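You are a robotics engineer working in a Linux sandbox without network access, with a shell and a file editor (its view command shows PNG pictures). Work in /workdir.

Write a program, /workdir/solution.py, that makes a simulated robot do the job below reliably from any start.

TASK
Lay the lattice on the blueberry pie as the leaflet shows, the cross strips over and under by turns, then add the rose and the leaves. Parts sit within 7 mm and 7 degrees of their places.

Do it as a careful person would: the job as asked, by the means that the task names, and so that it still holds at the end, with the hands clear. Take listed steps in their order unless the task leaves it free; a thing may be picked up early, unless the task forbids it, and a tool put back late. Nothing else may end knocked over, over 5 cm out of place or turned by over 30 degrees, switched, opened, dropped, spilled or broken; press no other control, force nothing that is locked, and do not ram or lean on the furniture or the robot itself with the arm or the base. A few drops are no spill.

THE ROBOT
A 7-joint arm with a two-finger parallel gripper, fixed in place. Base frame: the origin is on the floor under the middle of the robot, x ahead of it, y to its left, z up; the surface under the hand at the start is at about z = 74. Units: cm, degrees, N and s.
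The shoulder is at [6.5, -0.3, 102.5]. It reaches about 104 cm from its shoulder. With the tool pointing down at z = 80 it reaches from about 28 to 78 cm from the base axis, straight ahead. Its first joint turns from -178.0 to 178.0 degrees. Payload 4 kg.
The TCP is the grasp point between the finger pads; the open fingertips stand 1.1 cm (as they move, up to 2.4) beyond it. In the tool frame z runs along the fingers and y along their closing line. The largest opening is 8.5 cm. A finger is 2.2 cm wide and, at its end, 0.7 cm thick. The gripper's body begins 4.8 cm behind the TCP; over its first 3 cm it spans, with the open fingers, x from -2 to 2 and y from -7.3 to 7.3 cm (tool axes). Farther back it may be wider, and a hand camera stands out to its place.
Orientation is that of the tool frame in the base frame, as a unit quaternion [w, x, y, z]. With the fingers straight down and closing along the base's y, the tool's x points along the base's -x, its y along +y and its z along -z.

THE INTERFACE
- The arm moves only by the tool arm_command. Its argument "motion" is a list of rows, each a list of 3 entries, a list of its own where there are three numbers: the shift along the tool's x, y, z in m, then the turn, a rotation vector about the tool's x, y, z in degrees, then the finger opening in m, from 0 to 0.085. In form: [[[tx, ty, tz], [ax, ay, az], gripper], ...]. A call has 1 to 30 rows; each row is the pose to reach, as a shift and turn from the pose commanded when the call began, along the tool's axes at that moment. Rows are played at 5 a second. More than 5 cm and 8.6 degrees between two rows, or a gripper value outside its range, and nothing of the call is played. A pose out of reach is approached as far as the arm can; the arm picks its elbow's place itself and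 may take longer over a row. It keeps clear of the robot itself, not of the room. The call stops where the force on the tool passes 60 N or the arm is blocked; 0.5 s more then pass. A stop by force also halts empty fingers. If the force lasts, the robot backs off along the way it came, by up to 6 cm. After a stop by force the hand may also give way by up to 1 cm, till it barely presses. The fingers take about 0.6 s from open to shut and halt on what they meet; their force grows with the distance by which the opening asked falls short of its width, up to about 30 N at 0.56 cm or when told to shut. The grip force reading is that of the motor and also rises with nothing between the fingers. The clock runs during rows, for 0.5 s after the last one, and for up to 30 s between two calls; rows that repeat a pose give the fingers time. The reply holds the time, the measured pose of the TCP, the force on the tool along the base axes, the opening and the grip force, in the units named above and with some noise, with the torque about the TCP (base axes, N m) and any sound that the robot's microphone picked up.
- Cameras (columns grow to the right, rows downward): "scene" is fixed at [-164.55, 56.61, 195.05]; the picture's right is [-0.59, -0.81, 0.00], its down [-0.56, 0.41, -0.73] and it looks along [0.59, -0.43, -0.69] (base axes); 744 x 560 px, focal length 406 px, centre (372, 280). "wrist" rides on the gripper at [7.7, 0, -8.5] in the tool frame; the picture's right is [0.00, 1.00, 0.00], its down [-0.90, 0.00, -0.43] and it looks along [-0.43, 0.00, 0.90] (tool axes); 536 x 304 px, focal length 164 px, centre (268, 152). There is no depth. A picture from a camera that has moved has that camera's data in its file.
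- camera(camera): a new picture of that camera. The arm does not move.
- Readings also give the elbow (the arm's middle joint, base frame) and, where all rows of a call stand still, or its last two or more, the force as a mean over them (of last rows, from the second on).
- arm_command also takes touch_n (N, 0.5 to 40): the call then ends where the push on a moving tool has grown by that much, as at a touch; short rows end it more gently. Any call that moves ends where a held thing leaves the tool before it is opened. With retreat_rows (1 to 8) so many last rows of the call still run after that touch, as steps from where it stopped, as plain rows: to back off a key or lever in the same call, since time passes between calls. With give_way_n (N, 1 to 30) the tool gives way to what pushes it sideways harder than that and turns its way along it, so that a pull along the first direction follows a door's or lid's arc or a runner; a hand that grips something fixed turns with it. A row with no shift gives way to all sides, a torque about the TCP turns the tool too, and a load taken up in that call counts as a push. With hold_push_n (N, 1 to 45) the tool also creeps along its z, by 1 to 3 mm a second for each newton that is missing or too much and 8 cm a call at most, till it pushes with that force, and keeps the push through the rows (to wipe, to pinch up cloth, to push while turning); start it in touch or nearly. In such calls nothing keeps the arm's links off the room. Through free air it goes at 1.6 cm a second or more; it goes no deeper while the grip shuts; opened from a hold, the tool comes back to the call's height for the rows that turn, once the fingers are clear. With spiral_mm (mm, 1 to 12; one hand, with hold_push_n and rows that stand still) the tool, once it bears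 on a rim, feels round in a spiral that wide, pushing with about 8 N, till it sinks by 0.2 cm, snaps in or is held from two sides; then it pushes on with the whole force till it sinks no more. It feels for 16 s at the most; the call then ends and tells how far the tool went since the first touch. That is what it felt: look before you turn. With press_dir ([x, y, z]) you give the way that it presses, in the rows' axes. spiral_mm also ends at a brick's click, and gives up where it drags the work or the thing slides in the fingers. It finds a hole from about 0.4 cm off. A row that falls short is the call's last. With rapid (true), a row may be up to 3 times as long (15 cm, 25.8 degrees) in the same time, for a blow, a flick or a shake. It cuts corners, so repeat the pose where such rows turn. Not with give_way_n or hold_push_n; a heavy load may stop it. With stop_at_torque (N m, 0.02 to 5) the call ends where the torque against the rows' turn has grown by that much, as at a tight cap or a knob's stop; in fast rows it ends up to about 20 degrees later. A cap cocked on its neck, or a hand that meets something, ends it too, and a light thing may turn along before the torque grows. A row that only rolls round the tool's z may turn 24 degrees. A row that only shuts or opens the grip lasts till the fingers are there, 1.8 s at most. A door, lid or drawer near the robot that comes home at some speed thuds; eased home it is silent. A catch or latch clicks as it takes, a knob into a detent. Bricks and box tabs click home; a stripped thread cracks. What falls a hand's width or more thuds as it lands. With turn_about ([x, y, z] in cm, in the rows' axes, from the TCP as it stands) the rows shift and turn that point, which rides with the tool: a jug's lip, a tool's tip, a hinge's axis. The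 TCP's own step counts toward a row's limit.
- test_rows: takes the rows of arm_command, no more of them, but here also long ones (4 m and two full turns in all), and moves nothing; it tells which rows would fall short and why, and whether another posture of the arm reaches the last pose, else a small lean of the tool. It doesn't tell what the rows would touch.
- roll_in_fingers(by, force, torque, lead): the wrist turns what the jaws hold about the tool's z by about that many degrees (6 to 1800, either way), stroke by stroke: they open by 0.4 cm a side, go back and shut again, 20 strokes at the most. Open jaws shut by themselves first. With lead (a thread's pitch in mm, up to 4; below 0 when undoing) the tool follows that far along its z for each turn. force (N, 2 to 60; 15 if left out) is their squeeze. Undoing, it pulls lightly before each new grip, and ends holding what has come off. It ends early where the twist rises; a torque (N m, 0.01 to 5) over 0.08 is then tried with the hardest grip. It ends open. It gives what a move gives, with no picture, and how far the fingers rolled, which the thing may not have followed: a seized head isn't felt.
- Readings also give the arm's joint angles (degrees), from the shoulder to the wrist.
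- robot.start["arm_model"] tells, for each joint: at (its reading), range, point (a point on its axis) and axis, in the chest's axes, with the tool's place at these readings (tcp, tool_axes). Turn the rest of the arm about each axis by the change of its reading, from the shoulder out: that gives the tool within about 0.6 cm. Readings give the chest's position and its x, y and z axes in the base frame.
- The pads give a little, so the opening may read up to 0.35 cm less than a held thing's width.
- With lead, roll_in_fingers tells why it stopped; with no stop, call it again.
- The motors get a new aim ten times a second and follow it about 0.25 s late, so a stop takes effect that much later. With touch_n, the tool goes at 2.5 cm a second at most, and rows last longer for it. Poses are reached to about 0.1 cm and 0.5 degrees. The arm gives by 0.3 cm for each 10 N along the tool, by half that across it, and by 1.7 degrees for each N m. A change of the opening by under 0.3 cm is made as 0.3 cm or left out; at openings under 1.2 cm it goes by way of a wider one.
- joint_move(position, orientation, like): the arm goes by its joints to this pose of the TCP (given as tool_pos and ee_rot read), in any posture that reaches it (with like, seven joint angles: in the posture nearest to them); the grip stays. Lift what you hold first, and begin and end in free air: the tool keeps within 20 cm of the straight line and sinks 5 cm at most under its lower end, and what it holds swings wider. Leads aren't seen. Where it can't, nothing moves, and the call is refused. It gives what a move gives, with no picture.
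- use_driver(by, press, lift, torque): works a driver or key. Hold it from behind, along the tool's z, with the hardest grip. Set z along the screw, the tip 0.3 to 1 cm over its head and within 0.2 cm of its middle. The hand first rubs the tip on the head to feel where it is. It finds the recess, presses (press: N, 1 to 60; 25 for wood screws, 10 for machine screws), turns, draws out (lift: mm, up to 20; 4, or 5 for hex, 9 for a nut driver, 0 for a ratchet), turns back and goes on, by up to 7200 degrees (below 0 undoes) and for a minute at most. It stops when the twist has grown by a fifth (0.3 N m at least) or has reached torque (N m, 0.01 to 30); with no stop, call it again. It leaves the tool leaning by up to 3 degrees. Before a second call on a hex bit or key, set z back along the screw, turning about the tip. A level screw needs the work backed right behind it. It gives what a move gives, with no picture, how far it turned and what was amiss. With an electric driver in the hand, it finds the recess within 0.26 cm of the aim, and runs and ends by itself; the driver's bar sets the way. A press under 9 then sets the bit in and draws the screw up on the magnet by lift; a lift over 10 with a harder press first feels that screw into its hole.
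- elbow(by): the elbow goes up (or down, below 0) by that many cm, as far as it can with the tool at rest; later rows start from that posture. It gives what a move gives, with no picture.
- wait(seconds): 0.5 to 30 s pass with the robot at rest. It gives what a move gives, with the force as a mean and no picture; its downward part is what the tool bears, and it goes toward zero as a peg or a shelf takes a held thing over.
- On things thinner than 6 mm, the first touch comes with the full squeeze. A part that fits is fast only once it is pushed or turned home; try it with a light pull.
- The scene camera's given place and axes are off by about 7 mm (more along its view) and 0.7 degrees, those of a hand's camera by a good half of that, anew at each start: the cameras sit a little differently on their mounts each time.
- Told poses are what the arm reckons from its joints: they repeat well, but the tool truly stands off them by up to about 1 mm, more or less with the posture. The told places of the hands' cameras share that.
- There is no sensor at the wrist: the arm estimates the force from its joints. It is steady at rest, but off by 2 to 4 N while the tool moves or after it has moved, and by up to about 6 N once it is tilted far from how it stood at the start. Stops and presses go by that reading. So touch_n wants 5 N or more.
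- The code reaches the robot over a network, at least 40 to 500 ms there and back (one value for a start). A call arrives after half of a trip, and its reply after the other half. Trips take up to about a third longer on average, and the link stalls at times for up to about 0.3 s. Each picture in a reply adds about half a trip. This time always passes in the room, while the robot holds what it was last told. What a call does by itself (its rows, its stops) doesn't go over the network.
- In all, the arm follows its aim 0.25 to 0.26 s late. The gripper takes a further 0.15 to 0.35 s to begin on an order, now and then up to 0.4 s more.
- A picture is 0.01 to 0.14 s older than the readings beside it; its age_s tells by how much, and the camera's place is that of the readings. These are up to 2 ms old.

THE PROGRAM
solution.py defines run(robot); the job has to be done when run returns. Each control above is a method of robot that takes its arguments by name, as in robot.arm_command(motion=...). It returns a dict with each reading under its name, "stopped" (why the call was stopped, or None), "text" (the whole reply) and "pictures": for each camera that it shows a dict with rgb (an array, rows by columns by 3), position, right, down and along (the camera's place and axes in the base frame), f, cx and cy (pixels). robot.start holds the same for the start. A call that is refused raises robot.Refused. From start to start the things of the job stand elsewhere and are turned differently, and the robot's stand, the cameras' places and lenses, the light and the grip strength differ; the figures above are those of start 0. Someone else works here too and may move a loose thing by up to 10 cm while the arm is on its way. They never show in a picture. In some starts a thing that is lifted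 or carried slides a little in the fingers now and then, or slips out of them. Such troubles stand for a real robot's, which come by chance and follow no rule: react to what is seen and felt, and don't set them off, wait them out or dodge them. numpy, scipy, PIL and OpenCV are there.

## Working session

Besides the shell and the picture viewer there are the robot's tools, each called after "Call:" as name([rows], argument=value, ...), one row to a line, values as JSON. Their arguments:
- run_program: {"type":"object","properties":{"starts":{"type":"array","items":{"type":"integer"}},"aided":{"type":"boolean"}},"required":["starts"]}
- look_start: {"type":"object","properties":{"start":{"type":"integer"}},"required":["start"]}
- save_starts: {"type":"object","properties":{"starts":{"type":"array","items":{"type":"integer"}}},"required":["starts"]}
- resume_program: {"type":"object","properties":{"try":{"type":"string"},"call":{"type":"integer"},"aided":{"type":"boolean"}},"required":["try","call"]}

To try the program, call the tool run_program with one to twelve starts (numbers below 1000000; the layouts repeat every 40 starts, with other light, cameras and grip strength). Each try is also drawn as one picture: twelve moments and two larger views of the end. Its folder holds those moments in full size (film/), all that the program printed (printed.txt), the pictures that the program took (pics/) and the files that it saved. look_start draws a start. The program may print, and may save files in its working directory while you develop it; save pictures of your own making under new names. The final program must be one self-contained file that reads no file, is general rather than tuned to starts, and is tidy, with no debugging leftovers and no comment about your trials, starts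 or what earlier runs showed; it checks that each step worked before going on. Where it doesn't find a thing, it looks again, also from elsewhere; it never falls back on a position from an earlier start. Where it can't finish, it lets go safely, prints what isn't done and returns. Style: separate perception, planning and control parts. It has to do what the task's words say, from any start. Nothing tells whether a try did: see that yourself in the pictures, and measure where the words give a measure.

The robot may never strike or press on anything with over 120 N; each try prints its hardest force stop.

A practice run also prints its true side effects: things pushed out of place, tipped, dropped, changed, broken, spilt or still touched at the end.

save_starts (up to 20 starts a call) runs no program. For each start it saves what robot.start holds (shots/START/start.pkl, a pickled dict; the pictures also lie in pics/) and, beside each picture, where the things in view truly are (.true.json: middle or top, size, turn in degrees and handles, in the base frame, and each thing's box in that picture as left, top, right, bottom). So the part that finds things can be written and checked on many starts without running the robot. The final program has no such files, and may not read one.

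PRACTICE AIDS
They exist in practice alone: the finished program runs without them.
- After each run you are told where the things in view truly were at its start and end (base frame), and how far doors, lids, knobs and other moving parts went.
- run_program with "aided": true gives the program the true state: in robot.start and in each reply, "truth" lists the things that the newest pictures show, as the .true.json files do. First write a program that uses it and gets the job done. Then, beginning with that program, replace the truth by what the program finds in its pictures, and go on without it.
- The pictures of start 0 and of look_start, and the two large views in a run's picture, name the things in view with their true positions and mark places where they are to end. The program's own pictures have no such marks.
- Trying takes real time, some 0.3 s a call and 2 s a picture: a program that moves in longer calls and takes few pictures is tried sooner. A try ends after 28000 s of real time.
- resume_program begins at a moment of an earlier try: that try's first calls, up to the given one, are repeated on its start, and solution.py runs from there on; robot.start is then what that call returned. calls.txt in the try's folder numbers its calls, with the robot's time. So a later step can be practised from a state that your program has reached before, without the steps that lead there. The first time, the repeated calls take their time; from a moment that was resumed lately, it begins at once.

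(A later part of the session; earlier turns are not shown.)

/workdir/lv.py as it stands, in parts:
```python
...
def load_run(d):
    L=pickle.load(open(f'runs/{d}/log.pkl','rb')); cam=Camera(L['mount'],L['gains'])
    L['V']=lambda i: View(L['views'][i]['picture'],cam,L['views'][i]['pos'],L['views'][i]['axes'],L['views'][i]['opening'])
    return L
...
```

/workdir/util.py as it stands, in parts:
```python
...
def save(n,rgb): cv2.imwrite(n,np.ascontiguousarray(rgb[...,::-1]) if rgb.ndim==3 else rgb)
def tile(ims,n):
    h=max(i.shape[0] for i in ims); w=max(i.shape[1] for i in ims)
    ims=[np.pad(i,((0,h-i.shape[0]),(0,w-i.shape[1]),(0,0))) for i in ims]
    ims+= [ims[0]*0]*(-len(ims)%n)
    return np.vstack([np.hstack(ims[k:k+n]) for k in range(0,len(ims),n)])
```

```bash
cd /workdir && cat src/d_ctl.py src/e_job.py
```

```text
# ======================================================================================
# Control
# ======================================================================================

class Trouble(Exception):
    """The job cannot go on."""


class Arm:
    """Moves the hand through absolute poses and takes pictures."""

    def __init__(self, robot):
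        self.robot, self.camera, self.opening = robot, Camera(), 8.5
        self._read(robot.start, trust=1.0)

    def _read(self, reply, trust):
        """Take in a reply. Rows count from the commanded pose, which is kept in step with the readings."""
        w, x, y, z = reply["ee_rot"]
        position, rotation = np.array(reply["tool_pos"], float), Rotation.from_quat([x, y, z, w])
        if trust == 1.0:
            self._aim, self._turn = position, rotation
        else:
            self._aim = self._aim + trust * (position - self._aim)
            self._turn = Rotation.from_rotvec(trust * (rotation * self._turn.inv()).as_rotvec()) * self._turn
        self.axes = rotation.as_matrix()
        self.hand = Hand(position, np.degrees(np.arctan2(-self.axes[0, 1], self.axes[1, 1])),
                         np.degrees(np.arctan2(-self.axes[2, 0], -self.axes[2, 2])))
        self.width = reply["gripper_width"]

    def unwind(self, hand):
        """Go to a pose in free air with the elbow up and the wrist in the middle of its range."""
        x, y, z, w = Rotation.from_matrix(hand.axes).as_quat()
        self._read(self.robot.joint_move(position=hand.position.tolist(), orientation=[w, x, y, z],
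                                         like=[azimuth(hand.position), 25, 0, 90, 0, 65, hand.twist]), trust=1.0)

    def move(self, *goals, opening=None, step=4.0, **options):
        """Pass through the goals in straight lines; tells whether the last one was reached."""
        self.opening = self.opening if opening is None else opening
        path, here = [], self.hand
        for goal in goals:
            turn = goal.twist - here.twist + wrap(azimuth(goal.position) - azimuth(here.position))
            shift, lean = goal.position - here.position, goal.tilt - here.tilt
            count = int(max(np.linalg.norm(shift) / step, np.hypot(turn, lean) / 7.5) + 0.97)
            path += [Hand(here.position + k * shift, here.heading + k * turn, here.tilt + k * lean)
                     for k in np.arange(1, count + 1) / max(count, 1)]
            here = goal
        path.append(here)
        for first in range(0, len(path), 22):
            if not self._play(path[first:first + 22], options):
                return False
        return np.linalg.norm(self.hand.position - here.position) < 0.5

    def _play(self, path, options):
        back = self._turn.inv()
        rows = [[(back.apply(hand.position - self._aim) / 100).tolist(),
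                 (back * Rotation.from_matrix(hand.axes)).as_rotvec(degrees=True).tolist(),
                 self.opening / 100] for hand in path]
        reply = self.robot.arm_command(motion=rows, **options)
        self._aim, self._turn = path[-1].position, Rotation.from_matrix(path[-1].axes)
        self._read(reply, trust=1.0 if reply["stopped"] else 0.3)
        return not reply["stopped"]

    def travel(self, goal, height=TRAVEL_Z, opening=None):
        """Go to the goal, keeping the TCP at that height or above while it moves sideways."""
        for turning_apart in (False, True):
            up = self.hand.at_height(max(height, self.hand.position[2]))
            over = goal.at_height(max(height, goal.position[2]))
            inner, outer = sorted((up, over), key=lambda hand: distance(hand.position, SHOULDER))
            turn = [Hand(inner.position, outer.heading, outer.tilt)] * turning_apart
            if self.move(up, *turn, over, goal, opening=opening):
                return
        raise Trouble("the arm is held up on its way")

    def lower(self, goal):
        """Line up over the goal and come down slowly; tells whether it got there without a touch."""
        near = goal.at_height(min(goal.position[2] + 1.5, self.hand.position[2]))
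        return self.move(goal.at_height(self.hand.position[2]), near, step=3.0) and self.move(goal, step=0.5, touch_n=7)

    def rise(self, by):
        self.move(self.hand.shifted(by * UP))

    def grip(self, opening):
        self.opening = opening
        self._read(self.robot.arm_command(motion=[[[0, 0, 0], [0, 0, 0], opening / 100]]), trust=0.0)

    def view_of(self, picture):
        return View(picture, self.camera, self.hand.position, self.axes, self.width)

    def look(self, hand=None, height=TRAVEL_Z, opening=None):
        """A picture from that pose, or from where the hand is."""
        if hand is not None:
            self.travel(hand, height, opening)
        return self.view_of(self.robot.camera(camera="wrist")["pictures"]["wrist"])


# ======================================================================================
# The job
# ======================================================================================

ATTEMPTS = 7  # moves of one part, corrections included


class Job:
    """Lays the parts one by one, and looks before and after each step."""

    def __init__(self, robot):
        self.robot, self.arm = robot, Arm(robot)
        self.pie = None
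        self.bench = None  # the pie's first pose; the leaflet stands behind it
        self.waiting = []  # parts seen on the racks and the counter
        self.done = []     # places that hold their part

    def laid(self):
        return [Thing(place.kind, place.pose(self.pie.pose)) for place in self.done]

    def known(self):
        return [self.pie] + self.laid() + self.waiting

    # ---- finding things

    def find_pie(self, view):
        """Rough pose of the pie, its y toward the robot; where this view doesn't show it, look all round."""
        bearings = [-60, 100, -20, 60, 20]
        while (pose := spot_pie(view)) is None:
            if not bearings:
                raise Trouble("the pie is not to be seen")
            bearing = bearings.pop()
            self.arm.travel(viewpoint(42 * direction(bearing), bearing + 180, 106, self.arm.hand.tilt), 106)
            view = self.arm.look()
        return facing(pose, azimuth(pose) + 90)

    def survey(self):
        """Find the pie and the waiting parts, and calibrate the camera on them."""
        arm = self.arm
        view = arm.view_of(self.robot.start["pictures"]["wrist"])
        balance_colours(arm.camera, view)
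        pose = spot_pie(view)
        arm.unwind(Hand(arm.hand.position, azimuth(arm.hand.position) + 180) if pose is None
                   else overview(facing(pose, azimuth(pose) + 90)))
        for _ in range(5):
            view = arm.look()
            balance_colours(arm.camera, view)
            self.pie = Thing(PIE, self.find_pie(view))
            if distance(overview(self.pie.pose).position, view.tool_position) < 4:
                self.bench = self.pie.pose
                views = [view] + [arm.look(hand) for hand in pie_viewpoints(self.pie.pose)]
                self.waiting = self.take_stock(view, (LONG, SHORT))
                calibrate(arm.camera, views, [self.pie] + self.waiting)
                if all(agreement(seen, self.pie) > 0.6 for seen in views):
                    self.waiting += self.take_stock(view, (LEAF, ROSE))
                    return
                arm.camera.mount = np.zeros(6)
            arm.travel(overview(self.pie.pose))
        raise Trouble("the pie cannot be measured")

    def spot(self, view, kinds, z, radius, least_seen):
        """Likely parts round the pie, leaving out the pastry printed on the leaflet."""
        things = spot_parts(view, kinds, z, self.pie.pose, radius, least_seen)
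        spots = [to_local(self.bench, thing.pose[:3]) for thing in things]
        return [thing for thing, (x, y, _) in zip(things, spots) if y > -17.5 or abs(x) > 32]

    def take_stock(self, view, kinds):
        """The parts of these kinds that lie on the racks or, like the rose, on the counter."""
        fits = []
        for thing in self.spot(view.without([self.pie]), kinds, RAIL_Z + 0.5, 55, 0.75):
            thing.pose[2] = (TABLE_Z if thing.kind is ROSE else RAIL_Z) + thing.kind.height
            fits.append(fit_pose([view], thing.kind, thing.pose, level_spread(thing.kind)))
        return [fit for fit in fits if fit.support > 0.75 and distance(fit.pose, self.pie.pose) > CRUST_RADIUS]

    def pie_stays(self, view, covering):
        """Whether the pie still stands where it did; if not, it is found anew."""
        old = self.pie.pose
        fit = fit_pose([view.without(self.laid() + covering)], PIE, old, level_spread(PIE))
        if fit.support < 0.55:
            view = self.arm.look(self.arm.hand.at_height(100))
            fit = fit_pose([view], PIE, facing(self.find_pie(view), old[3]), level_spread(PIE))
        elif distance(fit.pose, old) < 0.25 and abs(fit.pose[3] - old[3]) < 1.0:
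            return True
        self.pie.pose = fit.pose
        return False

    def look_at(self, part):
        return self.arm.look(looking_hand(part, self.known()), opening=part.kind.width + APPROACH)

    def locate(self, place, part, untouched):
        """The exact pose of a part for this place: where it is expected, near there, or else by a search."""
        if part is None:
            return self.search(place.kind, self.pie.pose)
        view = self.look_at(part)
        if distance(part.pose, self.pie.pose) < FILLING_RADIUS and not self.pie_stays(view, [part]):
            part = Thing(part.kind, place.pose(self.pie.pose))
            view = self.look_at(part)
        fit = measure([view], part.kind, [part.pose], level_spread(part.kind), self.known())
        if fit.support > 0.7 and (place.is_met(fit.pose, self.pie.pose)
                                  or untouched and distance(fit.pose, part.pose) < 1.0):
            return fit
        found = self.examine(fit, view) if fit.support > 0.4 else None
        return found or self.search(part.kind, part.pose)

    def examine(self, guess, sighting):
        """Measure a part that may lie anyhow, from above and from one side; None if it is no such part."""
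        kind = guess.kind
        for _ in range(3):
            views = [self.look_at(guess), self.arm.look(side_step(self.arm.hand))]
            fit = measure(views, kind, guesses_in_depth(sighting, guess), loose_spread(kind), self.known())
            if fit.support < 0.35:
                return None
            if distance(fit.pose, guess.pose) < 1.5 and abs(fit.pose[3] - guess.pose[3]) < 8:
                break
            guess, sighting = fit, views[0]
        return fit if fit.support > 0.65 else None

    def search(self, kind, hint):
        """Look for a part that was moved or dropped, first among what is new, then among everything."""
        for trust_stock in (True, False):
            for hand in lookouts(self.pie.pose, hint):
                view = self.arm.look(hand, opening=8.5)
                if distance(hand.position, self.pie.pose) < 5 and not self.pie_stays(view, []):
                    view = self.arm.look(hand)
                self.waiting = [thing for thing in self.waiting if trust_stock and not is_gone(view, thing)]
                rest = view.without([thing for thing in self.known() if thing.kind.colour == kind.colour])
                lattice = max([CRUST_Z] + [thing.pose[2] for thing in self.laid() if thing.kind.is_strip])
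                guesses = self.spot(rest, (kind,), lattice + 0.3, 15, 0.25)
                guesses += [thing for thing in self.spot(rest, (kind,), RAIL_Z + 0.5, 58, 0.4)
                            if distance(thing.pose, self.pie.pose) > CRUST_RADIUS]
                for guess in sorted(guesses, key=lambda thing: distance(thing.pose, hint))[:3]:
                    if found := self.examine(guess, view):
                        return found
        raise Trouble(f"no {kind.name} is to be found")

    def choose(self, place):
        """Take a part for this place out of the stock: the nearest strip, or the hardest leaf to reach."""
        target = place.pose(self.pie.pose)
        parts = sorted((part for part in self.waiting if part.kind is place.kind),
                       key=lambda part: -distance(part.pose, SHOULDER) if part.kind is LEAF
                       else distance(part.pose, target))
        for part in parts:
            if plan_grasp(part, target, [thing for thing in self.known() if thing is not part]):
                self.waiting.remove(part)
                return part
        return None

    # ---- moving things

    def put_in_place(self, place, part):
        """Move a part till a look shows it on its place."""
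        for attempt in range(ATTEMPTS + 1):
            part = self.locate(place, part, untouched=attempt == 0)
            if place.is_met(part.pose, self.pie.pose, slack=1.0 if attempt < 3 else 1.35):
                self.done.append(place)
                return
            if attempt < ATTEMPTS:
                part = self.transfer(place, part, firmer=0.01 * min(attempt, 3))
        raise Trouble(f"the {place.name} will not stay on its place")

    def transfer(self, place, part, firmer):
        """Take the part and lay it on its place; gives the spot where it should be looked for next."""
        arm = self.arm
        grasp = plan_grasp(part, place.pose(self.pie.pose), self.known())
        if grasp is None:
            raise Trouble(f"the fingers cannot get at the {part.kind.name}")
        if abs(grasp.opening - arm.opening) > 0.1:
            arm.grip(grasp.opening)
        if not arm.lower(grasp.hand):
            arm.rise(0.2)
            if grasp.depth - (arm.hand.position[2] - grasp.hand.position[2]) < 0.2:
                return part
        arm.grip(grasp.pinch - firmer)
        source = arm.hand
        try:
            return self.carry(place, part)
        except (Trouble, self.robot.Refused):
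            arm.travel(source.shifted(CARRY * UP))
            arm.lower(source)
            raise
        finally:
            arm.grip(part.kind.width + RELEASE)

    def carry(self, place, part):
        """Bring the gripped part down onto its place, unless it is lost on the way."""
        arm, kind = self.arm, part.kind
        held = held_pose(kind, part.pose, arm.hand)
        droop = kind.length / 2 * abs(np.sin(np.radians(part.pose[4])))
        height = max(self.laying_hand(place, held).position[2], arm.hand.position[2]) + CARRY + droop
        if distance(part.pose, place.pose(self.pie.pose)) > 4:
            held = self.check_hold(arm.look(arm.hand.at_height(height), height), kind, held)
            if held is None:
                return part
        for _ in range(4):
            hand = self.laying_hand(place, held)
            # Drawn back a little, a strip shows its end against the counter.
            view = arm.look(hand.shifted(CARRY * UP - 2.5 * kind.is_strip * direction(hand.heading)), height)
            held = self.check_hold(view, kind, held)
            if held is None:
                break
            if self.pie_stays(view, [Thing(kind, arm.hand.pose_in_world(held))]):
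                arm.lower(self.laying_hand(place, held))
                break
        else:
            raise Trouble("the pie does not stand still")
        return Thing(kind, place.pose(self.pie.pose))

    def laying_hand(self, place, held):
        hand = laying_hand(place.kind, held, place.pose(self.pie.pose), self.known())
        if hand is None:
            raise Trouble(f"the place of the {place.name} is out of reach")
        return hand

    def check_hold(self, view, kind, held):
        """The part's pose in the tool's axes, or None where the fingers are empty."""
        hand = self.arm.hand
        pose = find_in_hand(view, kind, hand.pose_in_world(held), self.known())
        return None if pose is None else hand.pose_in_hand(pose)

    # ---- the whole

    def review(self):
        """Look the pie over once more; places whose part is no longer right are taken off the done list."""
        views = [self.arm.look(hand, opening=8.5) for hand in pie_viewpoints(self.pie.pose)]
        if not self.pie_stays(views[-1], []):
            views = [self.arm.look(hand) for hand in pie_viewpoints(self.pie.pose)]
        laid, wrong = self.laid(), []
        for place, part in zip(self.done, laid):
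            others = [thing for thing in [self.pie] + laid
                      if thing is not part and (part.kind.is_strip or thing.kind.colour == "glaze")]
            spread = level_spread(part.kind) * [not part.kind.is_strip, 1, 1, 1, 1, 1]
            fit = fit_pose([view.without(others) for view in views], part.kind, part.pose, spread)
            if fit.support < 0.5 or not place.is_met(fit.pose, self.pie.pose, slack=1.6):
                wrong.append(place)
        self.done = [place for place in self.done if place not in wrong]
        return wrong

    def decorate(self, place, part):
        """A decoration that fails doesn't hold up the others."""
        try:
            self.put_in_place(place, part)
        except Trouble as trouble:
            print(f"Leaving out a {place.name}: {trouble}.")

    def work(self, places):
        self.survey()
        for place in places:
            step = self.put_in_place if place.kind.is_strip else self.decorate
            step(place, self.choose(place))
        for place in self.review():
            if not place.kind.is_strip:
                self.decorate(place, Thing(place.kind, place.pose(self.pie.pose)))

    def withdraw(self):
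        self.arm.move(self.arm.hand.at_height(max(self.arm.hand.position[2], 98)))


def run(robot):
    job, places = Job(robot), leaflet_places()
    try:
        job.work(places)
    except (Trouble, robot.Refused) as trouble:
        print(f"Stopped: {trouble}.")
    job.withdraw()
    missing = [f"{place.name} at ({place.x:.1f}, {place.y:.1f})" for place in places if place not in job.done]
    print("Not done: " + ", ".join(missing) if missing else "The lattice, the rose and the leaves are in place.")
```

```bash
cd /workdir && cat src/b_perc.py
```

```text
# ======================================================================================
# Perception
# ======================================================================================

@dataclass
class Camera:
    """What is learnt about the wrist camera: the error of its mount and its colour cast."""
    mount: np.ndarray = field(default_factory=lambda: np.zeros(6))  # shift and turn, in its own axes
    gains: np.ndarray = field(default_factory=lambda: np.ones(3))


class View:
    """One wrist picture, with the pose of the hand that took it."""

    def __init__(self, picture, camera, tool_position, tool_axes, opening):
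        self.camera, self.tool_position, self.tool_axes, self.opening = camera, tool_position, tool_axes, opening
        self.rgb = np.asarray(picture["rgb"], np.float32)
        self.told_position = np.array(picture["position"], float)
        self.told_axes = np.array([picture["right"], picture["down"], picture["along"]], float).T
        self.focal, self.centre = picture["f"], np.array([picture["cx"], picture["cy"]]) - 0.5
        self.refresh()

    def refresh(self):
        """Work out the colour channels and the hand's mask with what is now known of the camera."""
        r, g, b = np.moveaxis(self.rgb * self.camera.gains.astype(np.float32), -1, 0)
        self.channels = {"dough": r - 0.8 * b, "glaze": r - 1.25 * b, "teal": (g + b) / 2 - r,
                         "warmth": 200 * (r - b) / (r + b + 30), "light": (r + g + b) / 3}
        self.clear = np.pad(np.ones(np.subtract(r.shape, 4), np.float32), 2)
        self._blank((hand_boxes(self.opening + 0.1) + [0, 0, 0.1]) @ self.tool_axes.T + self.tool_position)

    def _blank(self, blocks):
        for block in blocks:
            pixels = np.round(np.clip(self.project(block), -9999, 9999)).astype(np.int32)
            cv2.fillConvexPoly(self.clear, cv2.convexHull(pixels), 0)

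    def without(self, things):
        """This view with known things blanked out, so that they cannot be taken for the one sought."""
        view = copy.copy(self)
        view.clear = self.clear.copy()
        view._blank([block for thing in things for block in thing.blocks(0.2)])
        return view

    def frame(self, mount=None):
        mount = self.camera.mount if mount is None else mount
        return (self.told_position + self.told_axes @ mount[:3],
                self.told_axes @ Rotation.from_rotvec(mount[3:], degrees=True).as_matrix())

    def project(self, points, mount=None):
        position, axes = self.frame(mount)
        local = (points - position) @ axes
        return self.centre + self.focal * local[..., :2] / np.maximum(local[..., 2:], 0.5)

    def sample(self, image, pixels):
        flat = np.clip(pixels, -9, 9999).astype(np.float32).reshape(len(pixels), -1, 2)
        return cv2.remap(image, flat, None, cv2.INTER_LINEAR).reshape(pixels.shape[:-1])


class Plan:
    """A square patch of a level plane, onto which pictures are laid flat."""

    def __init__(self, centre, z, half_size, cell):
        self.cell = cell
        steps = np.arange(-int(half_size / cell), int(half_size / cell) + 1) * cell
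        x, y = np.meshgrid(centre[0] + steps, centre[1] + steps)
        self.points = np.stack([x, y, np.full_like(x, z)], axis=-1)

    def lay(self, view, image):
        """The image on this plane, and where it is seen."""
        pixels = view.project(self.points)
        return view.sample(image, pixels), view.sample(view.clear, pixels) > 0.99


@dataclass
class Edges:
    """Where a view shows the edge points of a thing."""
    view: View
    points: np.ndarray   # in the thing's axes
    pixels: np.ndarray
    normals: np.ndarray  # in the picture
    scale: np.ndarray    # pixels per cm across the edge
    in_sight: int        # how many points could be looked for

    def misfit(self, pose, mount=None):
        """Distance in cm of each edge from where that pose would put it."""
        offsets = self.view.project(to_world(pose, self.points), mount) - self.pixels
        return np.sum(offsets * self.normals, axis=1) / self.scale

    @property
    def noise(self):
        return np.hypot(0.06, 0.4 / self.scale)

    def agreeing(self, pose):
        return np.sum(np.abs(self.misfit(pose)) < 2.2 * self.noise)


LEAST_STEP = 14.0  # the weakest fall of colour that counts as an edge


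def trace_edges(view, kind, pose, reach):
    """Search across each rim, up to reach either way, for the fall of its colour."""
    eye, axes = to_local(pose, view.frame()[0]), axes_of(pose)
    steps = np.arange(-int(reach * 32) - 8, int(reach * 32) + 9) * 0.5
    found, in_sight = [], 0
    for rim in kind.rims:
        points, sight = rim.points.copy(), eye - rim.points
        wall = np.sum(sight * rim.normals, axis=1) / np.abs(sight[:, 2]) * rim.wall
        if rim.wall_shows:
            points[wall > 0, 2] -= rim.wall
        world, outward = to_world(pose, points), rim.normals @ axes.T
        pixels = view.project(world)
        tangents = view.project(world + 0.05 * np.cross(axes[:, 2], outward)) - pixels
        tangents /= np.linalg.norm(tangents, axis=1, keepdims=True) + 1e-9
        normals = tangents[:, ::-1] * [1, -1]
        scale = np.sum((view.project(world + 0.05 * outward) - pixels) * normals, axis=1) / 0.05
        normals, scale = normals * np.sign(scale)[:, None], np.maximum(np.abs(scale), 1e-3)
        line = pixels[:, None] + steps[:, None] * normals[:, None]
        profile = sum(view.sample(view.channels[rim.colour], line + k * tangents[:, None]) for k in (-1, 0, 1)) / 3
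        fall = -gaussian_filter1d(profile, 2.0, axis=1, order=1, mode="nearest") * 6
        clear = gaussian_filter1d(view.sample(view.clear, line), 1.2, axis=1, mode="nearest") > 0.98
        usable = clear[:, len(steps) // 2] & (scale > 1.5) & (rim.wall_shows | (wall * scale < 1.0))
        span = np.maximum(reach * scale, 1.5)[:, None]
        peak = (fall > np.roll(fall, 1, axis=1)) & (fall >= np.roll(fall, -1, axis=1))
        merit = fall * (peak & clear & (np.abs(steps) <= span)) * (1 - 0.4 * (steps / span) ** 2)
        best, rows = np.clip(np.argmax(merit, axis=1), 1, len(steps) - 2), np.arange(len(points))
        before, top, after = (fall[rows, best + k] for k in (-1, 0, 1))
        offset = steps[best] + 0.25 * (before - after) / np.minimum(before - 2 * top + after, -1e-6)
        keep = usable & (merit[rows, best] > 0) & (top > LEAST_STEP)
        found.append([column[keep] for column in (points, pixels + offset[:, None] * normals, normals, scale)])
        in_sight += usable.sum()
    return Edges(view, *(np.concatenate(column) for column in zip(*found)), in_sight)


def solve(residuals, start, spread, prior, softness, rounds):
    """Robust least squares; each unknown is held to its prior within its spread (0: fixed)."""
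    values = np.array(start, float)
    free = np.flatnonzero(spread)
    stiffness = 1 / np.asarray(spread, float)[free] ** 2
    for _ in range(rounds):
        now = residuals(values)
        slopes = np.stack([(residuals(values + 1e-3 * np.eye(len(values))[i]) - now) / 1e-3 for i in free], axis=1)
        weighted = slopes.T / (1 + (now / softness) ** 2) ** 2
        normal = weighted @ slopes + np.diag(stiffness)
        values[free] -= np.linalg.solve(normal, weighted @ now + stiffness * (values - prior)[free])
    return values


@dataclass(eq=False)
class Fit(Thing):
    agreeing: int  # edge points that bear the pose out
    in_sight: int  # edge points that could be looked for

    @property
    def support(self):
        return self.agreeing / max(self.in_sight, 12)


def level_spread(kind):
    """How far a thing that lies level at a known height may be from the guess, in its own axes."""
    return np.array([3.0, 3.0, 0, 0 if kind.is_round else 15.0, 0, 0])


def loose_spread(kind):
    """The same for a part that may lie at any height and slope."""
    return level_spread(kind) + [0, 0, 2.0, 0, 8.0 if kind.is_strip else 0, 0]


def fit_pose(views, kind, guess, spread):
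    """Bring the outline of a thing onto its edges in the views, beginning at a guess."""
    along, across = direction(guess[3]), direction(guess[3] + 90)

    def changed(by):
        return guess + np.r_[by[0] * along + by[1] * across + by[2] * UP, by[3:]]

    change = np.zeros(6)
    for reach in (0.9, 0.5, 0.3):
        edges = [trace_edges(view, kind, changed(change), reach) for view in views]
        change = solve(lambda by: np.concatenate([e.misfit(changed(by)) / e.noise for e in edges]),
                       change, spread, np.zeros(6), softness=1.5 + 7 * reach, rounds=5)
    pose = changed(change)
    return Fit(kind, pose, sum(e.agreeing(pose) for e in edges), sum(e.in_sight for e in edges))


def agreement(view, thing):
    """The share of a thing's outline that the view shows where its pose puts it."""
    edges = trace_edges(view, thing.kind, thing.pose, 0.3)
    return edges.agreeing(thing.pose) / max(edges.in_sight, 1)


def is_gone(view, thing):
    """Whether the view has a thing's spot well in sight and shows that it has left."""
    fit = fit_pose([view], thing.kind, thing.pose, level_spread(thing.kind))
    well_seen = fit.in_sight > 0.6 * sum(len(rim.points) for rim in thing.kind.rims)
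    return well_seen and (fit.support < 0.4 or distance(fit.pose, thing.pose) > 1.0)


def guesses_in_depth(view, thing):
    """Poses at other heights and slopes that would look much the same in that view."""
    eye = view.frame()[0]
    sight = (thing.pose[:3] - eye) / (thing.pose[2] - eye[2])
    return [np.r_[thing.pose[:3] + rise * sight, thing.pose[3], pitch, 0]
            for rise in (0, -0.9, 0.9, -1.8, 1.8) for pitch in ((0, -11, 11) if thing.kind.is_strip else (0,))]


def end_overrun(view, kind, pose, end):
    """How far a strip's end (+1 or -1) lies beyond where the pose puts it; NaN where it isn't seen.

    Even on other dough the end shows, as the first sharp change of brightness on the way outward."""
    steps = np.arange(-4.5, 3.5, 0.04)
    lanes = np.broadcast_arrays(end * (kind.length / 2 + steps[:, None]), np.linspace(-0.8, 0.8, 11), 0.0)
    pixels = view.project(to_world(pose, np.stack(lanes, axis=-1)))
    light = np.log(view.sample(view.channels["light"], pixels) + 10).mean(axis=1)
    slope = np.abs(gaussian_filter1d(light, 2.0, order=1, mode="nearest")) / 0.04
    seen = np.logical_and.accumulate(view.sample(view.clear, pixels).min(axis=1) > 0.99)
    peaks = np.flatnonzero((slope[:-3] > 0.38) & (slope[:-3] >= np.max([slope[1:-2], slope[2:-1]], axis=0)) & seen[3:])
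    return steps[peaks[0]] if len(peaks) and peaks[0] > 5 else np.nan


def midrib_turn(view, pose):
    """The turn that brings a leaf's pose onto its dark midrib; 0 where that is too faint."""
    turns, along, across = np.arange(-12, 12.1, 0.5), np.linspace(-1.55, 1.55, 32), np.arange(-0.45, 0.46, 0.03)
    lines = (along[:, None] * direction_grid(turns)[:, None, None]
             + across[:, None, None] * direction_grid(turns + 90)[:, None, None])
    pixels = view.project(to_world(pose, np.pad(lines, [(0, 0)] * 3 + [(0, 1)])))
    light = view.sample(view.channels["light"], pixels).mean(axis=-1)
    darkness = (light[:, :-12] + light[:, 12:] - 2 * light[:, 6:-6]).max(axis=1)
    return turns[np.argmax(gaussian_filter1d(darkness, 2))] if darkness.max() > 12 else 0.0


def measure(views, kind, guesses, spread, others):
    """The best fit of a part among other things, sharpened by its ends or its midrib in the first view."""
    masked = [view.without([thing for thing in others if thing.kind.colour == kind.colour]) for view in views]
    fit = max((fit_pose(masked, kind, guess, spread) for guess in guesses), key=lambda f: f.agreeing * f.support)
    if kind is LEAF:
        fit.pose[3] += midrib_turn(views[0], fit.pose)
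    elif kind.is_strip:
        side = np.sign(to_local(fit.pose, views[0].frame()[0])[0])
        near, far = (end_overrun(views[0], kind, fit.pose, end) for end in (side, -side))
        if abs(near + far) > 4.5:  # a strip of the other length
            return Fit(kind, fit.pose, 0, fit.in_sight)
        shift = (near - far) / 2 if abs(near + far) < 0.5 else -far if np.isnan(near) else near
        fit.pose[:3] = to_world(fit.pose, [side * np.nan_to_num(shift), 0, 0])
        if abs(shift) > 0.3:
            fit = fit_pose(masked, kind, fit.pose, spread * [0, 1, 1, 1, 1, 1])
    return fit


def find_in_hand(view, kind, expected, others):
    """Pose of a part that may have slid or sagged between the pads, or None where it is gone."""
    sliding = np.array([1.5, 0.03, 0, 0, 0, 0])
    slides = (0,) if kind.is_strip else (0, -0.8, 0.8, -1.5, 1.5)
    slid = measure([view], kind, [expected + np.r_[by * direction(expected[3]), 0, 0, 0] for by in slides],
                   sliding, others)
    pitches = (0, -8, 8, -16, 16) if kind.is_strip and slid.support < 0.6 else (0,)
    start = slid.pose if slid.support > 0.3 else expected
    sagged = measure([view], kind, [start + [0, 0, 0, 0, pitch, 0] for pitch in pitches],
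                     sliding + [0, 0, 0.5, 0, 4.0 * kind.is_strip, 0], others)
    if sagged.support < 0.55 or abs(sagged.pose[2] - expected[2]) > 1.2:
        return None
    if slid.support < 0.6:
        return sagged.pose
    return slid.pose if distance(slid.pose, expected) > 0.3 or abs(slid.pose[3] - expected[3]) > 2.5 else expected


def calibrate(camera, views, things):
    """Find the error of the camera's mount, and the things' poses, that make the views agree."""
    values = np.concatenate([camera.mount] + [thing.pose for thing in things])
    spread = np.concatenate([[0.5, 0.5, 0.8, 0.5, 0.5, 0.5]] + [level_spread(thing.kind) for thing in things])
    prior = np.r_[np.zeros(6), values[6:]]
    slots = [slice(6 + 6 * i, 12 + 6 * i) for i in range(len(things))]
    for reach in (1.0, 0.7, 0.45, 0.3):
        edges = [(slot, trace_edges(view, thing.kind, values[slot], reach))
                 for slot, thing in zip(slots, things) for view in views]
        values = solve(lambda v: np.concatenate([e.misfit(v[slot], v[:6]) / e.noise for slot, e in edges]),
                       values, spread, prior, softness=1.5 + 7 * reach, rounds=3)
        camera.mount = values[:6]
        for view in views:
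            view.refresh()
    for slot, thing in zip(slots, things):
        thing.pose = values[slot]


def balance_colours(camera, view):
    """Set the gains so that the grey counter, most of the picture's mid tones, comes out neutral."""
    pixels = view.rgb[view.clear > 0]
    light = pixels.mean(axis=1)
    grey = pixels[(np.ptp(pixels, axis=1) < 0.2 * light) & (light > np.percentile(light, 45)) & (light < 235)]
    if len(grey) > 500:
        tint = np.median(grey / grey.mean(axis=1, keepdims=True), axis=0)
        camera.gains = np.clip(135 / np.median(grey), 0.75, 1.5) / tint
    view.refresh()


def masked_mean(image, seen, kernel):
    """Mean of the seen cells under the kernel at each place, and the share of it that is seen."""
    kernel = kernel.astype(np.float32) / kernel.sum()
    share = cv2.filter2D(seen.astype(np.float32), -1, kernel, borderType=cv2.BORDER_CONSTANT)
    total = cv2.filter2D(np.float32(image * seen), -1, kernel, borderType=cv2.BORDER_CONSTANT)
    return total / np.maximum(share, 1e-3), share


def spot_pie(view):
    """Rough pose of the pie: a ring of dough round a dark filling, its yaw from the teal handles."""
    plan = Plan(view.tool_position, CRUST_Z, 60, 0.4)
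    dough, seen = plan.lay(view, np.clip(view.channels["dough"], 0, 70))
    radius = np.hypot(*np.mgrid[-40:41, -40:41]) * plan.cell
    crust, crust_seen = masked_mean(dough, seen, (radius > FILLING_RADIUS) & (radius < CRUST_RADIUS))
    around, _ = masked_mean(dough, seen, (radius > CRUST_RADIUS + 0.3) & (radius < CRUST_RADIUS + 2))
    filling, _ = masked_mean(dough, seen, radius < FILLING_RADIUS - 0.5)
    score = (crust - 0.65 * around - 0.35 * filling) * np.minimum(crust_seen / 0.5, 1)
    best = np.unravel_index(np.argmax(score), score.shape)
    if score[best] < 20:
        return None
    centre = plan.points[best]
    angles = np.arange(360)
    ring = np.linspace(13.7, 15.2, 6)[:, None, None] * direction_grid(angles) + centre[:2]
    pixels = view.project(np.dstack([ring, np.full(ring.shape[:2], HANDLE_Z)]))
    teal = np.clip(view.sample(view.channels["teal"], pixels) - 8, 0, 25) * view.sample(view.clear, pixels)
    teal = gaussian_filter1d(teal.mean(axis=0).reshape(2, 180).sum(axis=0), 8, mode="wrap")
    return flat_pose(*centre, float(np.argmax(teal)))


def likeness(view, colour):
    """For each pixel, from 0 to 1, how much it looks like pale dough or like glazed pastry."""
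    warmth = cv2.GaussianBlur(view.channels["warmth"], (0, 0), 0.7)
    glazed = np.clip((warmth - 33) / 12, 0, 1)
    if colour == "glaze":
        return glazed
    return np.clip((view.channels["dough"] - 30) / 14, 0, 1) * np.clip((warmth - 1) / 6, 0, 1) * (1 - glazed)


def stencils(kind, yaw, cell):
    """Masks of a thing's face and of the margins beside it and beyond its ends."""
    size = int((kind.length / 2 + 2.0) / cell)
    grid = np.stack(np.mgrid[-size:size + 1, -size:size + 1][::-1], axis=-1) * cell
    along, across = grid @ direction_grid(yaw), grid @ direction_grid(yaw + 90)
    if kind.is_strip:
        beyond, beside = np.abs(along) - kind.length / 2, np.abs(across) - kind.width / 2
        end = (beyond > 0.3) & (beyond < 1.8) & (beside < -0.3)
        return ((beyond < 0) & (beside < -0.1),
                [(beyond < 0) & (beside > 0.4) & (beside < 1.2), end & (along > 0), end & (along < 0)], [0.5, 0.25, 0.25])
    radius = np.hypot(along / kind.length, across / kind.width) * 2
    return radius < 0.92, [(radius > 1.05) & (radius < 1.6)], [1.2]


def spot_parts(view, kinds, z, centre, radius, least_seen):
    """Things of these kinds, all of one colour, whose tops lie near height z; the likeliest first."""
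    plan = Plan(centre, z, radius + kinds[0].length / 2 + 2, 0.3 if kinds[0].is_strip else 0.2)
    image, seen = plan.lay(view, likeness(view, kinds[0].colour))
    shapes = [(kind, yaw) for kind in kinds
              for yaw in np.arange(0, 180, 3 if kind.is_strip else 180 if kind.is_round else 15)]
    best, which = np.zeros(image.shape, np.float32), np.zeros(image.shape, int)
    for number, (kind, yaw) in enumerate(shapes):
        face, margins, weights = stencils(kind, yaw, plan.cell)
        score, share = masked_mean(image, seen, face)
        score = score - sum(w * masked_mean(image, seen, m)[0] for m, w in zip(margins, weights))
        score *= np.minimum(share / least_seen, 1) * (0.9 + 0.1 * share)
        which[score > best] = number
        best = np.maximum(best, score)
    best[np.linalg.norm(plan.points[..., :2] - centre[:2], axis=-1) > radius] = 0
    found = []
    while best.max() > 0.5 and len(found) < 20:
        index = np.unravel_index(np.argmax(best), best.shape)
        kind, yaw = shapes[which[index]]
        found.append(Thing(kind, flat_pose(*plan.points[index], yaw)))
        local = np.abs(to_local(found[-1].pose, plan.points))
        best[(local[..., 0] < kind.length * 0.7) & (local[..., 1] < kind.width)] = 0
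    return found
```

```bash
cd /workdir && cat mk.sh src/z_dev.py src/f_base.py; head -2 src/f_now.py; cat lv.py; ls runs; ls runs/015_start0 runs/015_start0/film
```

```text
# usage: sh mk.sh [fault-file]   (practice build)
cat src/a_head.py src/b_perc.py src/c_plan.py src/d_ctl.py > perc.py
cat perc.py src/e_job.py > job.py
python3 - "$1" <<'P'
import sys
h=open('src/z_dev.py').read().replace('#FAULTS',open(sys.argv[1]).read() if sys.argv[1] else '')
open('solution.py','w').write(open('job.py').read()+h)
P
python3 -c "import solution"


# ---- practice harness ----
import pickle, time, traceback, contextlib, sys
_LOG = dict(truth=None, views=[], events=[], n=0, t=0, notes=[])
def _true(kind, pose):
    T = [t for t in _LOG['truth'] or [] if kind.name.split()[0] in t['name'] and 'leaflet' not in t['name']]
    if not T: return None, None
    t = min(T, key=lambda t: np.linalg.norm(np.array(t['centre']) - pose[:3]))
    c = np.array(t['centre']); c[2] = sum(t['foot_top_z']) / 2 + kind.height / 2
    return np.r_[to_local(pose, c), 0 if kind.is_round else wrap(t['yaw'] - pose[3], 180)], t
def _err(kind, pose):
    e, t = _true(kind, pose)
    return 'true ?' if e is None else 'true %.2f %.2f %.2f %.1f t%d' % (*e, t['tilt'])
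def _p(pose): return '[' + ' '.join('%.2f' % x for x in pose) + ']'
class _Spy:
    def __init__(s, r): s.r = r; s.start = r.start; s.Refused = r.Refused
    def __getattr__(s, name):
        def call(**kw):
            r = getattr(s.r, name)(**kw); _LOG['n'] += 1
            if 'truth' in r: _LOG['truth'] = r['truth']
            if r.get('stopped'): print('   STOP call', _LOG['n'], r['stopped'][:90], r.get('tool_pos')); _LOG['notes'].append('stop')
            extra = [k for k in r if 'sound' in k or 'heard' in k]
            if extra: print('   SOUND', [r[k] for k in extra])
            if 'joint angles' in r: _LOG.setdefault('joints', []).append(r['joint angles']); _LOG['t'] = r['time_s']; _LOG['f'] = r['grasp_force']
            return r
        return call
def _wrap(owner, name, after):
    inner = getattr(owner, name)
    def outer(*a, **k):
        r = inner(*a, **k); after(r, *a, **k); return r
    setattr(owner, name, outer)
def _before(owner, name, before):
    inner = getattr(owner, name)
    def outer(*a, **k):
        before(*a, **k); return inner(*a, **k)
    setattr(owner, name, outer)
def _on_view(v, arm, picture):
    v.index = len(_LOG['views'])
    _LOG['views'].append(dict(picture=picture, pos=v.tool_position, axes=v.tool_axes, opening=v.opening, truth=_LOG['truth'], call=_LOG['n']))
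    _LOG['camera'] = arm.camera
_wrap(Arm, 'view_of', _on_view)
_measure = measure
def measure(views, kind, guesses, spread, others):
    f = _measure(views, kind, guesses, spread, others)
    if sys._getframe(1).f_code.co_name != 'find_in_hand':
        print('   %s #%s %s sup %.2f/%d %s' % (sys._getframe(1).f_code.co_name, ','.join(str(v.index) for v in views), _p(f.pose), f.support, f.in_sight, _err(kind, f.pose)))
        _LOG['events'].append((sys._getframe(1).f_code.co_name, [v.index for v in views], kind.name, f.pose, guesses, [(o.kind.name, o.pose) for o in others]))
    return f
_find_in_hand = find_in_hand
def find_in_hand(view, kind, expected, others):
    p = _find_in_hand(view, kind, expected, others)
    print('   hand #%d %s | exp %s f%.1f' % (view.index, 'LOST' if p is None else 'same' if p is expected else 'SLID ' + _p(p - expected), _err(kind, expected), _LOG['f']))
    if p is not expected: _LOG['notes'].append('%s@%d' % ('lost' if p is None else 'slid', view.index))
    _LOG['events'].append(('hand', [view.index], kind.name, p, [expected], [(o.kind.name, o.pose) for o in others]))
    return p
_before(Job, 'put_in_place', lambda j, place, part: print('==', place.name, place.kind.name, round(place.x, 1), round(place.y, 1), 'call', _LOG['n'], 't', _LOG['t']))
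def _placed(r, j, place, part):
    print('   DONE', _err(place.kind, place.pose(j.pie.pose)))
_wrap(Job, 'put_in_place', _placed)
_before(Job, 'search', lambda j, kind, hint: (print('   SEARCH', _p(hint)), _LOG['notes'].append('search@%d' % len(_LOG['views']))))
_before(Job, 'examine', lambda j, g, v: (print('   EXAMINE', _p(g.pose)), _LOG['notes'].append('exam@%d' % len(_LOG['views']))))
_wrap(Job, 'pie_stays', lambda r, j, v, c: r or (print('   PIE MOVED', _p(j.pie.pose)), _LOG['notes'].append('pie@%d' % v.index)))
_wrap(Job, 'review', lambda r, j: print('review', [(p.name, p.x, p.y) for p in r]))
_wrap(Job, 'spot', lambda r, j, v, kinds, z, *a: print('   spot #%d z%.1f' % (v.index, z), [(t.kind.name[:2], *t.pose[[0, 1, 3]].round().astype(int).tolist()) for t in r][:10]))
def _surveyed(r, j):
    print('mount', _p(j.arm.camera.mount), 'pie', _p(j.pie.pose), 'stock', ''.join(t.kind.name[:2] for t in j.waiting)); _LOG['job'] = j; _LOG['pie'] = j.pie.pose
_wrap(Job, 'survey', _surveyed)
_plan_grasp = plan_grasp
def plan_grasp(part, target, obstacles):
    g = _plan_grasp(part, target, obstacles)
    if g and sys._getframe(1).f_code.co_name == 'transfer':
        print('   grasp tilt %.0f twist %.0f stretch %.1f depth %.2f open %.1f pinch %.2f' % (g.hand.tilt, g.hand.twist, g.hand.stretch, g.depth, g.opening, g.pinch))
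    return g
#FAULTS
_run = run
def run(robot):
    t0 = time.process_time()
    with open('log.txt', 'w') as f, contextlib.redirect_stdout(f):
        try:
            _run(_Spy(robot))
        except Exception:
            print(traceback.format_exc())
    print(open('log.txt').read().strip().split('\n')[-1][:200])
    j = _LOG.pop('job', None)
    print(' '.join(_LOG['notes'])[:300], '| cpu', round(time.process_time() - t0), 'pics', len(_LOG['views']))
    if j: _LOG['pie'] = j.pie.pose
    cam = _LOG.pop('camera'); _LOG['mount'], _LOG['gains'] = cam.mount, cam.gains
    pickle.dump(_LOG, open('log.pkl', 'wb'))
_RNG = None
def _rng(j):
    global _RNG
    if _RNG is None: _RNG = np.random.default_rng(SEED + int(abs(j.pie.pose[0]) * 1000))
    return _RNG
_F = dict(fault=None)
_put = Job.put_in_place
def _faulty_put(j, place, part):
    rng = _rng(j); _F.update(fault=None, job=j)
    rates = RATES['strip' if place.kind.is_strip else 'deco']
    u = rng.random()
    for name, p in rates.items():
        if u < p: _F['fault'] = name; break
        u -= p
    if _F['fault'] == 'moved' and part is not None:
        d = direction(rng.uniform(0, 360)) * rng.uniform(2, 10); part = Thing(part.kind, part.pose + np.r_[d, rng.uniform(-20, 20), 0, 0])
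        print('FAULT moved', _p(d)); _F['fault'] = None
    if _F['fault'] == 'pie':
        d = direction(rng.uniform(0, 360)) * rng.uniform(.6, 8); j.pie.pose = j.pie.pose + np.r_[d, rng.uniform(-15, 15), 0, 0]
        print('FAULT pie', _p(d)); _F['fault'] = None
    return _put(j, place, part)
Job.put_in_place = _faulty_put
_transfer = Job.transfer
def _faulty_transfer(j, place, part, *a, **k):
    if _F['fault'] == 'slide':
        by = _RNG.choice([-1, 1]) * _RNG.uniform(.5, 1.4 if part.kind.is_strip else .8); print('FAULT slide %.2f' % by); _F['fault'] = None
        part = Thing(part.kind, np.r_[to_world(part.pose, [by, 0, 0]), part.pose[3:]])
    _F['kind'] = part.kind; _F['part'] = part
    return _transfer(j, place, part, *a, **k)
Job.transfer = _faulty_transfer
_travel = Arm.travel
def _faulty_travel(arm, goal, height=TRAVEL_Z, opening=None):
    if _F['fault'] == 'drop' and sys._getframe(2).f_code.co_name == 'carry' and distance(goal.position, arm.hand.position) > 3:
        f = _RNG.uniform(*DROP_AT); h = arm.hand; _F['fault'] = None; pinch = arm.opening
        turn = goal.twist - h.twist + wrap(azimuth(goal.position) - azimuth(h.position))
        arm.move(Hand(h.position + f * (goal.position - h.position), h.heading + f * turn, h.tilt)); arm.grip(pinch + 1); arm.grip(pinch)
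        print('FAULT drop %.2f at' % f, _p(to_local(_F['job'].pie.pose, arm.hand.position)))
    return _travel(arm, goal, height, opening)
Arm.travel = _faulty_travel
_lower = Arm.lower
def _faulty_lower(arm, goal):
    if _F['fault'] == 'miss' and sys._getframe(1).f_code.co_name == 'carry':
        d = direction(_RNG.uniform(0, 360)) * _RNG.uniform(.3, .9); t = _RNG.uniform(-1, 1) * (4 if _F['kind'].is_strip else 12); _F['fault'] = None
        print('FAULT miss', _p(d), round(t, 1)); goal = Hand(goal.position + d, goal.heading + t, goal.tilt)
    return _lower(arm, goal)
Arm.lower = _faulty_lower
SEED=1; DROP_AT=(0.05,1.0); RATES=dict(strip=dict(drop=.2,slide=.12,miss=.12,moved=.08,pie=.04),deco=dict(drop=.35,slide=.12,miss=.15,moved=.12,pie=.04))
_RNG = None
import pickle,numpy as np,cv2
from perc import *
from util import save,tile
def load_run(d):
    L=pickle.load(open(f'runs/{d}/log.pkl','rb')); cam=Camera(L['mount'],L['gains'])
    L['V']=lambda i: View(L['views'][i]['picture'],cam,L['views'][i]['pos'],L['views'][i]['axes'],L['views'][i]['opening'])
    return L
def flat(v,centre,z,half,cell,yaw=0):
    s=np.arange(-half,half,cell); a,b=np.meshgrid(s,-s)
    P=np.array([*centre[:2],z])+a[...,None]*direction(yaw)+b[...,None]*direction(yaw+90)
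    q=v.project(P).astype(np.float32)
    return np.clip(cv2.remap(v.rgb*v.camera.gains.astype(np.float32),q[...,0],q[...,1],cv2.INTER_CUBIC),0,255).astype(np.uint8)
002_start5
003_start5
004_start5
005_start5
006_start1
007_start0
007_start2
007_start3
007_start4
007_start6
007_start7
007_start8
007_start9
008_start2
008_start3
009_start2
009_start4
010_start2
010_start4
011_start1
011_start2
011_start4
012_start10
012_start11
012_start12
012_start13
012_start14
012_start15
012_start17
012_start9
013_start10
013_start11
013_start14
014_start1
014_start10
014_start14
014_start16
014_start6
015_start0
015_start18
015_start19
015_start3
015_start7
015_start9
runs/015_start0:
calls.txt
film
film.png
log.pkl
log.txt
pics
printed.txt
solution.py

runs/015_start0/film:
00_0s.png
01_8s.png
02_35s.png
03_40s.png
04_45s.png
05_52s.png
06_63s.png
07_71s.png
08_77s.png
09_83s.png
10_97s.png
11_101s.png
```

```bash
cd /workdir && cat util.py; cat > t20.py <<'E'
from lv import *
ims=[]
for s in (0,3,7,9,18,19):
    L=load_run(f'015_start{s}')
    n=len(L['views'])
    for i in (n-2,):
        v=L['V'](i); ims.append(np.clip(v.rgb,0,255).astype(np.uint8))
save('v/f015.png',tile(ims,2))
E
python3 t20.py
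```

```text
import pickle,json,cv2,numpy as np
def start(i): return pickle.load(open(f'shots/{i}/start.pkl','rb'))
def ray(p,u,v):
    d=np.array(p['along'])+np.array(p['right'])*(u-p['cx'])/p['f']+np.array(p['down'])*(v-p['cy'])/p['f']
    return np.array(p['position']),d
def hit(p,u,v,z):
    o,d=ray(p,u,v); return o+d*(z-o[2])/d[2]
def proj(p,X):
    d=np.asarray(X,float)-p['position']
    z=d@p['along']
    return np.stack([p['cx']+p['f']*(d@p['right'])/z,p['cy']+p['f']*(d@p['down'])/z],-1)
def tri(rays):
    A=np.zeros((3,3));b=np.zeros(3)
    for o,d in rays:
        d=d/np.linalg.norm(d);M=np.eye(3)-np.outer(d,d);A+=M;b+=M@o
    return np.linalg.solve(A,b)
def load(path):
    p=json.load(open(path.replace('.png','.json')))
    p={k:np.array(v) if isinstance(v,list) else v for k,v in p.items()}
    p['rgb']=cv2.imread(path)[...,::-1].copy()
    return p
def warp(p,O,ex,ey,w,h,res,interp=cv2.INTER_CUBIC):
    u,v=np.meshgrid(np.arange(int(w/res))*res,np.arange(int(h/res))*res)
    X=np.asarray(O,float)+u[...,None]*np.asarray(ex,float)+v[...,None]*np.asarray(ey,float)
    q=proj(p,X).astype(np.float32)-0.5
    return cv2.remap(p['rgb'],q[...,0],q[...,1],interp)
def save(n,rgb): cv2.imwrite(n,np.ascontiguousarray(rgb[...,::-1]) if rgb.ndim==3 else rgb)
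def tile(ims,n):
    h=max(i.shape[0] for i in ims); w=max(i.shape[1] for i in ims)
    ims=[np.pad(i,((0,h-i.shape[0]),(0,w-i.shape[1]),(0,0))) for i in ims]
    ims+= [ims[0]*0]*(-len(ims)%n)
    return np.vstack([np.hstack(ims[k:k+n]) for k in range(0,len(ims),n)])
```

View /workdir/v/f015.png

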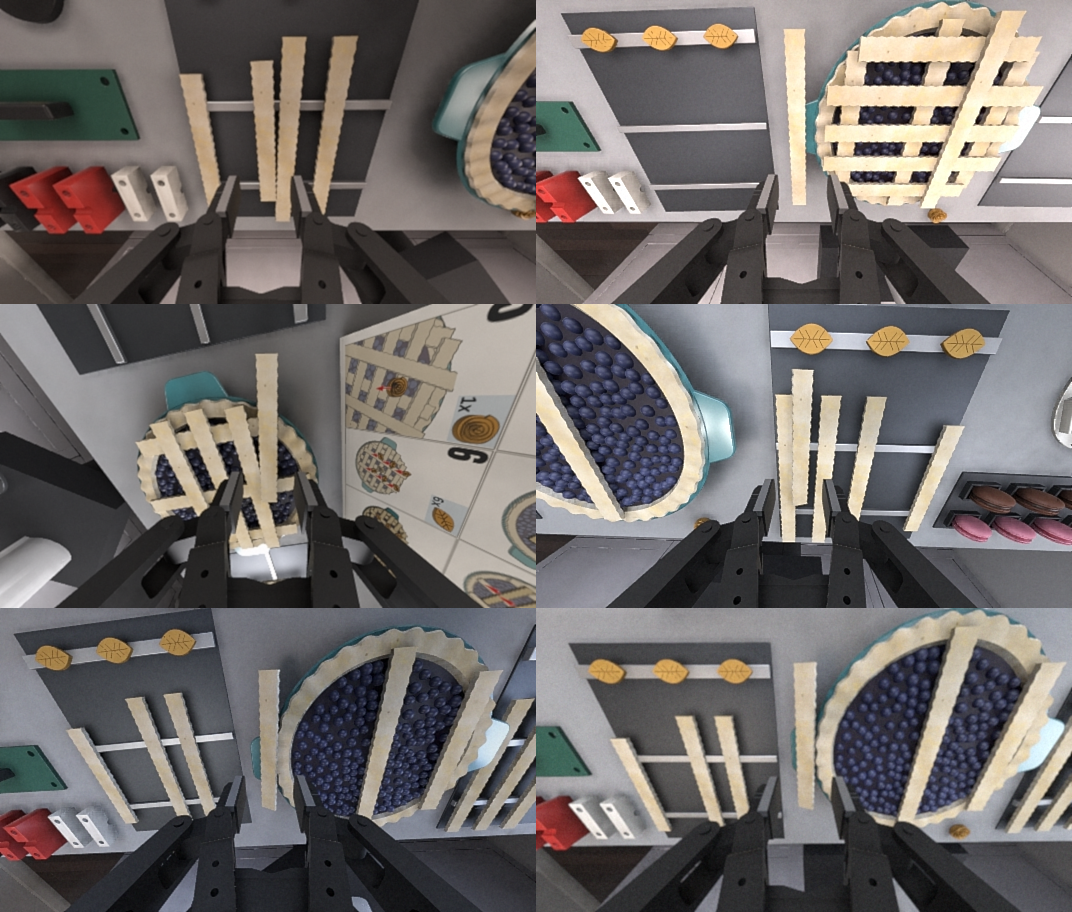

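```bash
cd /workdir && for d in runs/01[2345]_*; do n=$(grep -c '^==' $d/log.txt 2>/dev/null); echo "$d parts=$n lost=$(grep -c LOST $d/log.txt) slid=$(grep -c SLID $d/log.txt) faults=$(grep -c FAULT $d/log.txt)"; done; for d in runs/014_*; do grep -B3 -A9 LOST $d/log.txt | cut -c1-170; done
```

```text
runs/012_start10 parts=17 lost=0 slid=0 faults=0
runs/012_start11 parts=17 lost=0 slid=0 faults=0
runs/012_start12 parts=17 lost=0 slid=0 faults=0
runs/012_start13 parts=17 lost=0 slid=0 faults=0
runs/012_start14 parts=17 lost=0 slid=0 faults=0
runs/012_start15 parts=17 lost=0 slid=0 faults=0
runs/012_start17 parts=17 lost=0 slid=0 faults=0
runs/012_start9 parts=17 lost=0 slid=0 faults=0
runs/013_start10 parts=6 lost=0 slid=0 faults=0
runs/013_start11 parts=6 lost=0 slid=0 faults=0
runs/013_start14 parts=6 lost=0 slid=0 faults=0
runs/014_start1 parts=17 lost=0 slid=0 faults=0
runs/014_start10 parts=17 lost=0 slid=0 faults=0
runs/014_start14 parts=17 lost=0 slid=0 faults=0
runs/014_start16 parts=17 lost=1 slid=0 faults=0
runs/014_start6 parts=17 lost=1 slid=0 faults=0
runs/015_start0 parts=3 lost=1 slid=0 faults=1
runs/015_start18 parts=3 lost=2 slid=1 faults=3
runs/015_start19 parts=3 lost=1 slid=1 faults=3
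runs/015_start3 parts=10 lost=2 slid=5 faults=6
runs/015_start7 parts=7 lost=2 slid=4 faults=3
runs/015_start9 parts=2 lost=1 slid=0 faults=2
== cross strip long strip 0 -4.4 call 64 t 104.7
   locate #21 [12.51 51.89 75.50 44.14 0.00 0.00] sup 1.00/190 true -0.07 -0.06 0.00 -0.1 t0
   grasp tilt 0 twist -38 stretch 53.9 depth 0.80 open 3.8 pinch 2.11
   hand #22 LOST | exp true -1.13 -0.06 -7.17 -0.1 t0 f0.0
   locate #23 [13.35 52.78 75.50 44.43 0.00 0.00] sup 1.00/190 true -0.09 -0.02 0.00 -0.4 t0
   EXAMINE [13.35 52.78 75.50 44.43 0.00 0.00]
   examine #24,25 [13.34 52.74 75.59 44.40 -0.32 0.00] sup 1.00/254 true -0.06 -0.00 -0.09 -0.4 t0
   grasp tilt -0 twist -37 stretch 54.7 depth 0.80 open 3.8 pinch 2.11
   hand #26 same | exp true 0.08 0.03 -0.08 0.6 t0 f0.7
   hand #27 same | exp true -0.03 -0.07 -0.10 0.1 t0 f0.7
   locate #28 [38.49 40.65 79.80 135.62 0.00 0.00] sup 1.00/93 true -0.04 0.03 0.00 0.4 t0
   DONE true -0.07 0.06 0.00 0.9 t0
== cross strip long strip 0 4.4 call 90 t 136.6
== top strip long strip -4.4 0 call 120 t 168.1
   locate #37 [40.00 -29.63 75.50 -0.86 0.00 0.00] sup 1.00/190 true 0.00 0.03 0.00 -0.1 t0
   grasp tilt 0 twist 39 stretch 46.7 depth 0.80 open 3.8 pinch 2.11
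   hand #38 LOST | exp true -0.76 0.01 -7.68 -0.1 t0 f0.0
   locate #39 [40.77 -29.72 75.50 -0.50 0.00 0.00] sup 1.00/190 true 0.03 0.02 0.00 -0.5 t0
   EXAMINE [40.77 -29.72 75.50 -0.50 0.00 0.00]
   examine #40,41 [40.77 -29.73 75.55 -0.51 -0.23 0.00] sup 1.00/255 true 0.03 0.03 -0.05 -0.5 t0
   grasp tilt -0 twist 39 stretch 47.2 depth 0.80 open 3.8 pinch 2.11
   hand #42 same | exp true 0.04 -0.00 -0.06 -0.5 t0 f0.9
   hand #43 same | exp true 0.01 0.07 -0.04 -0.4 t0 f0.6
   locate #44 [46.59 -2.96 80.30 180.62 0.00 0.00] sup 1.00/53 true 0.09 -0.06 0.00 -0.6 t0
   DONE true 0.05 0.00 0.00 -0.3 t0
== top strip long strip 4.4 0 call 146 t 196.7
```

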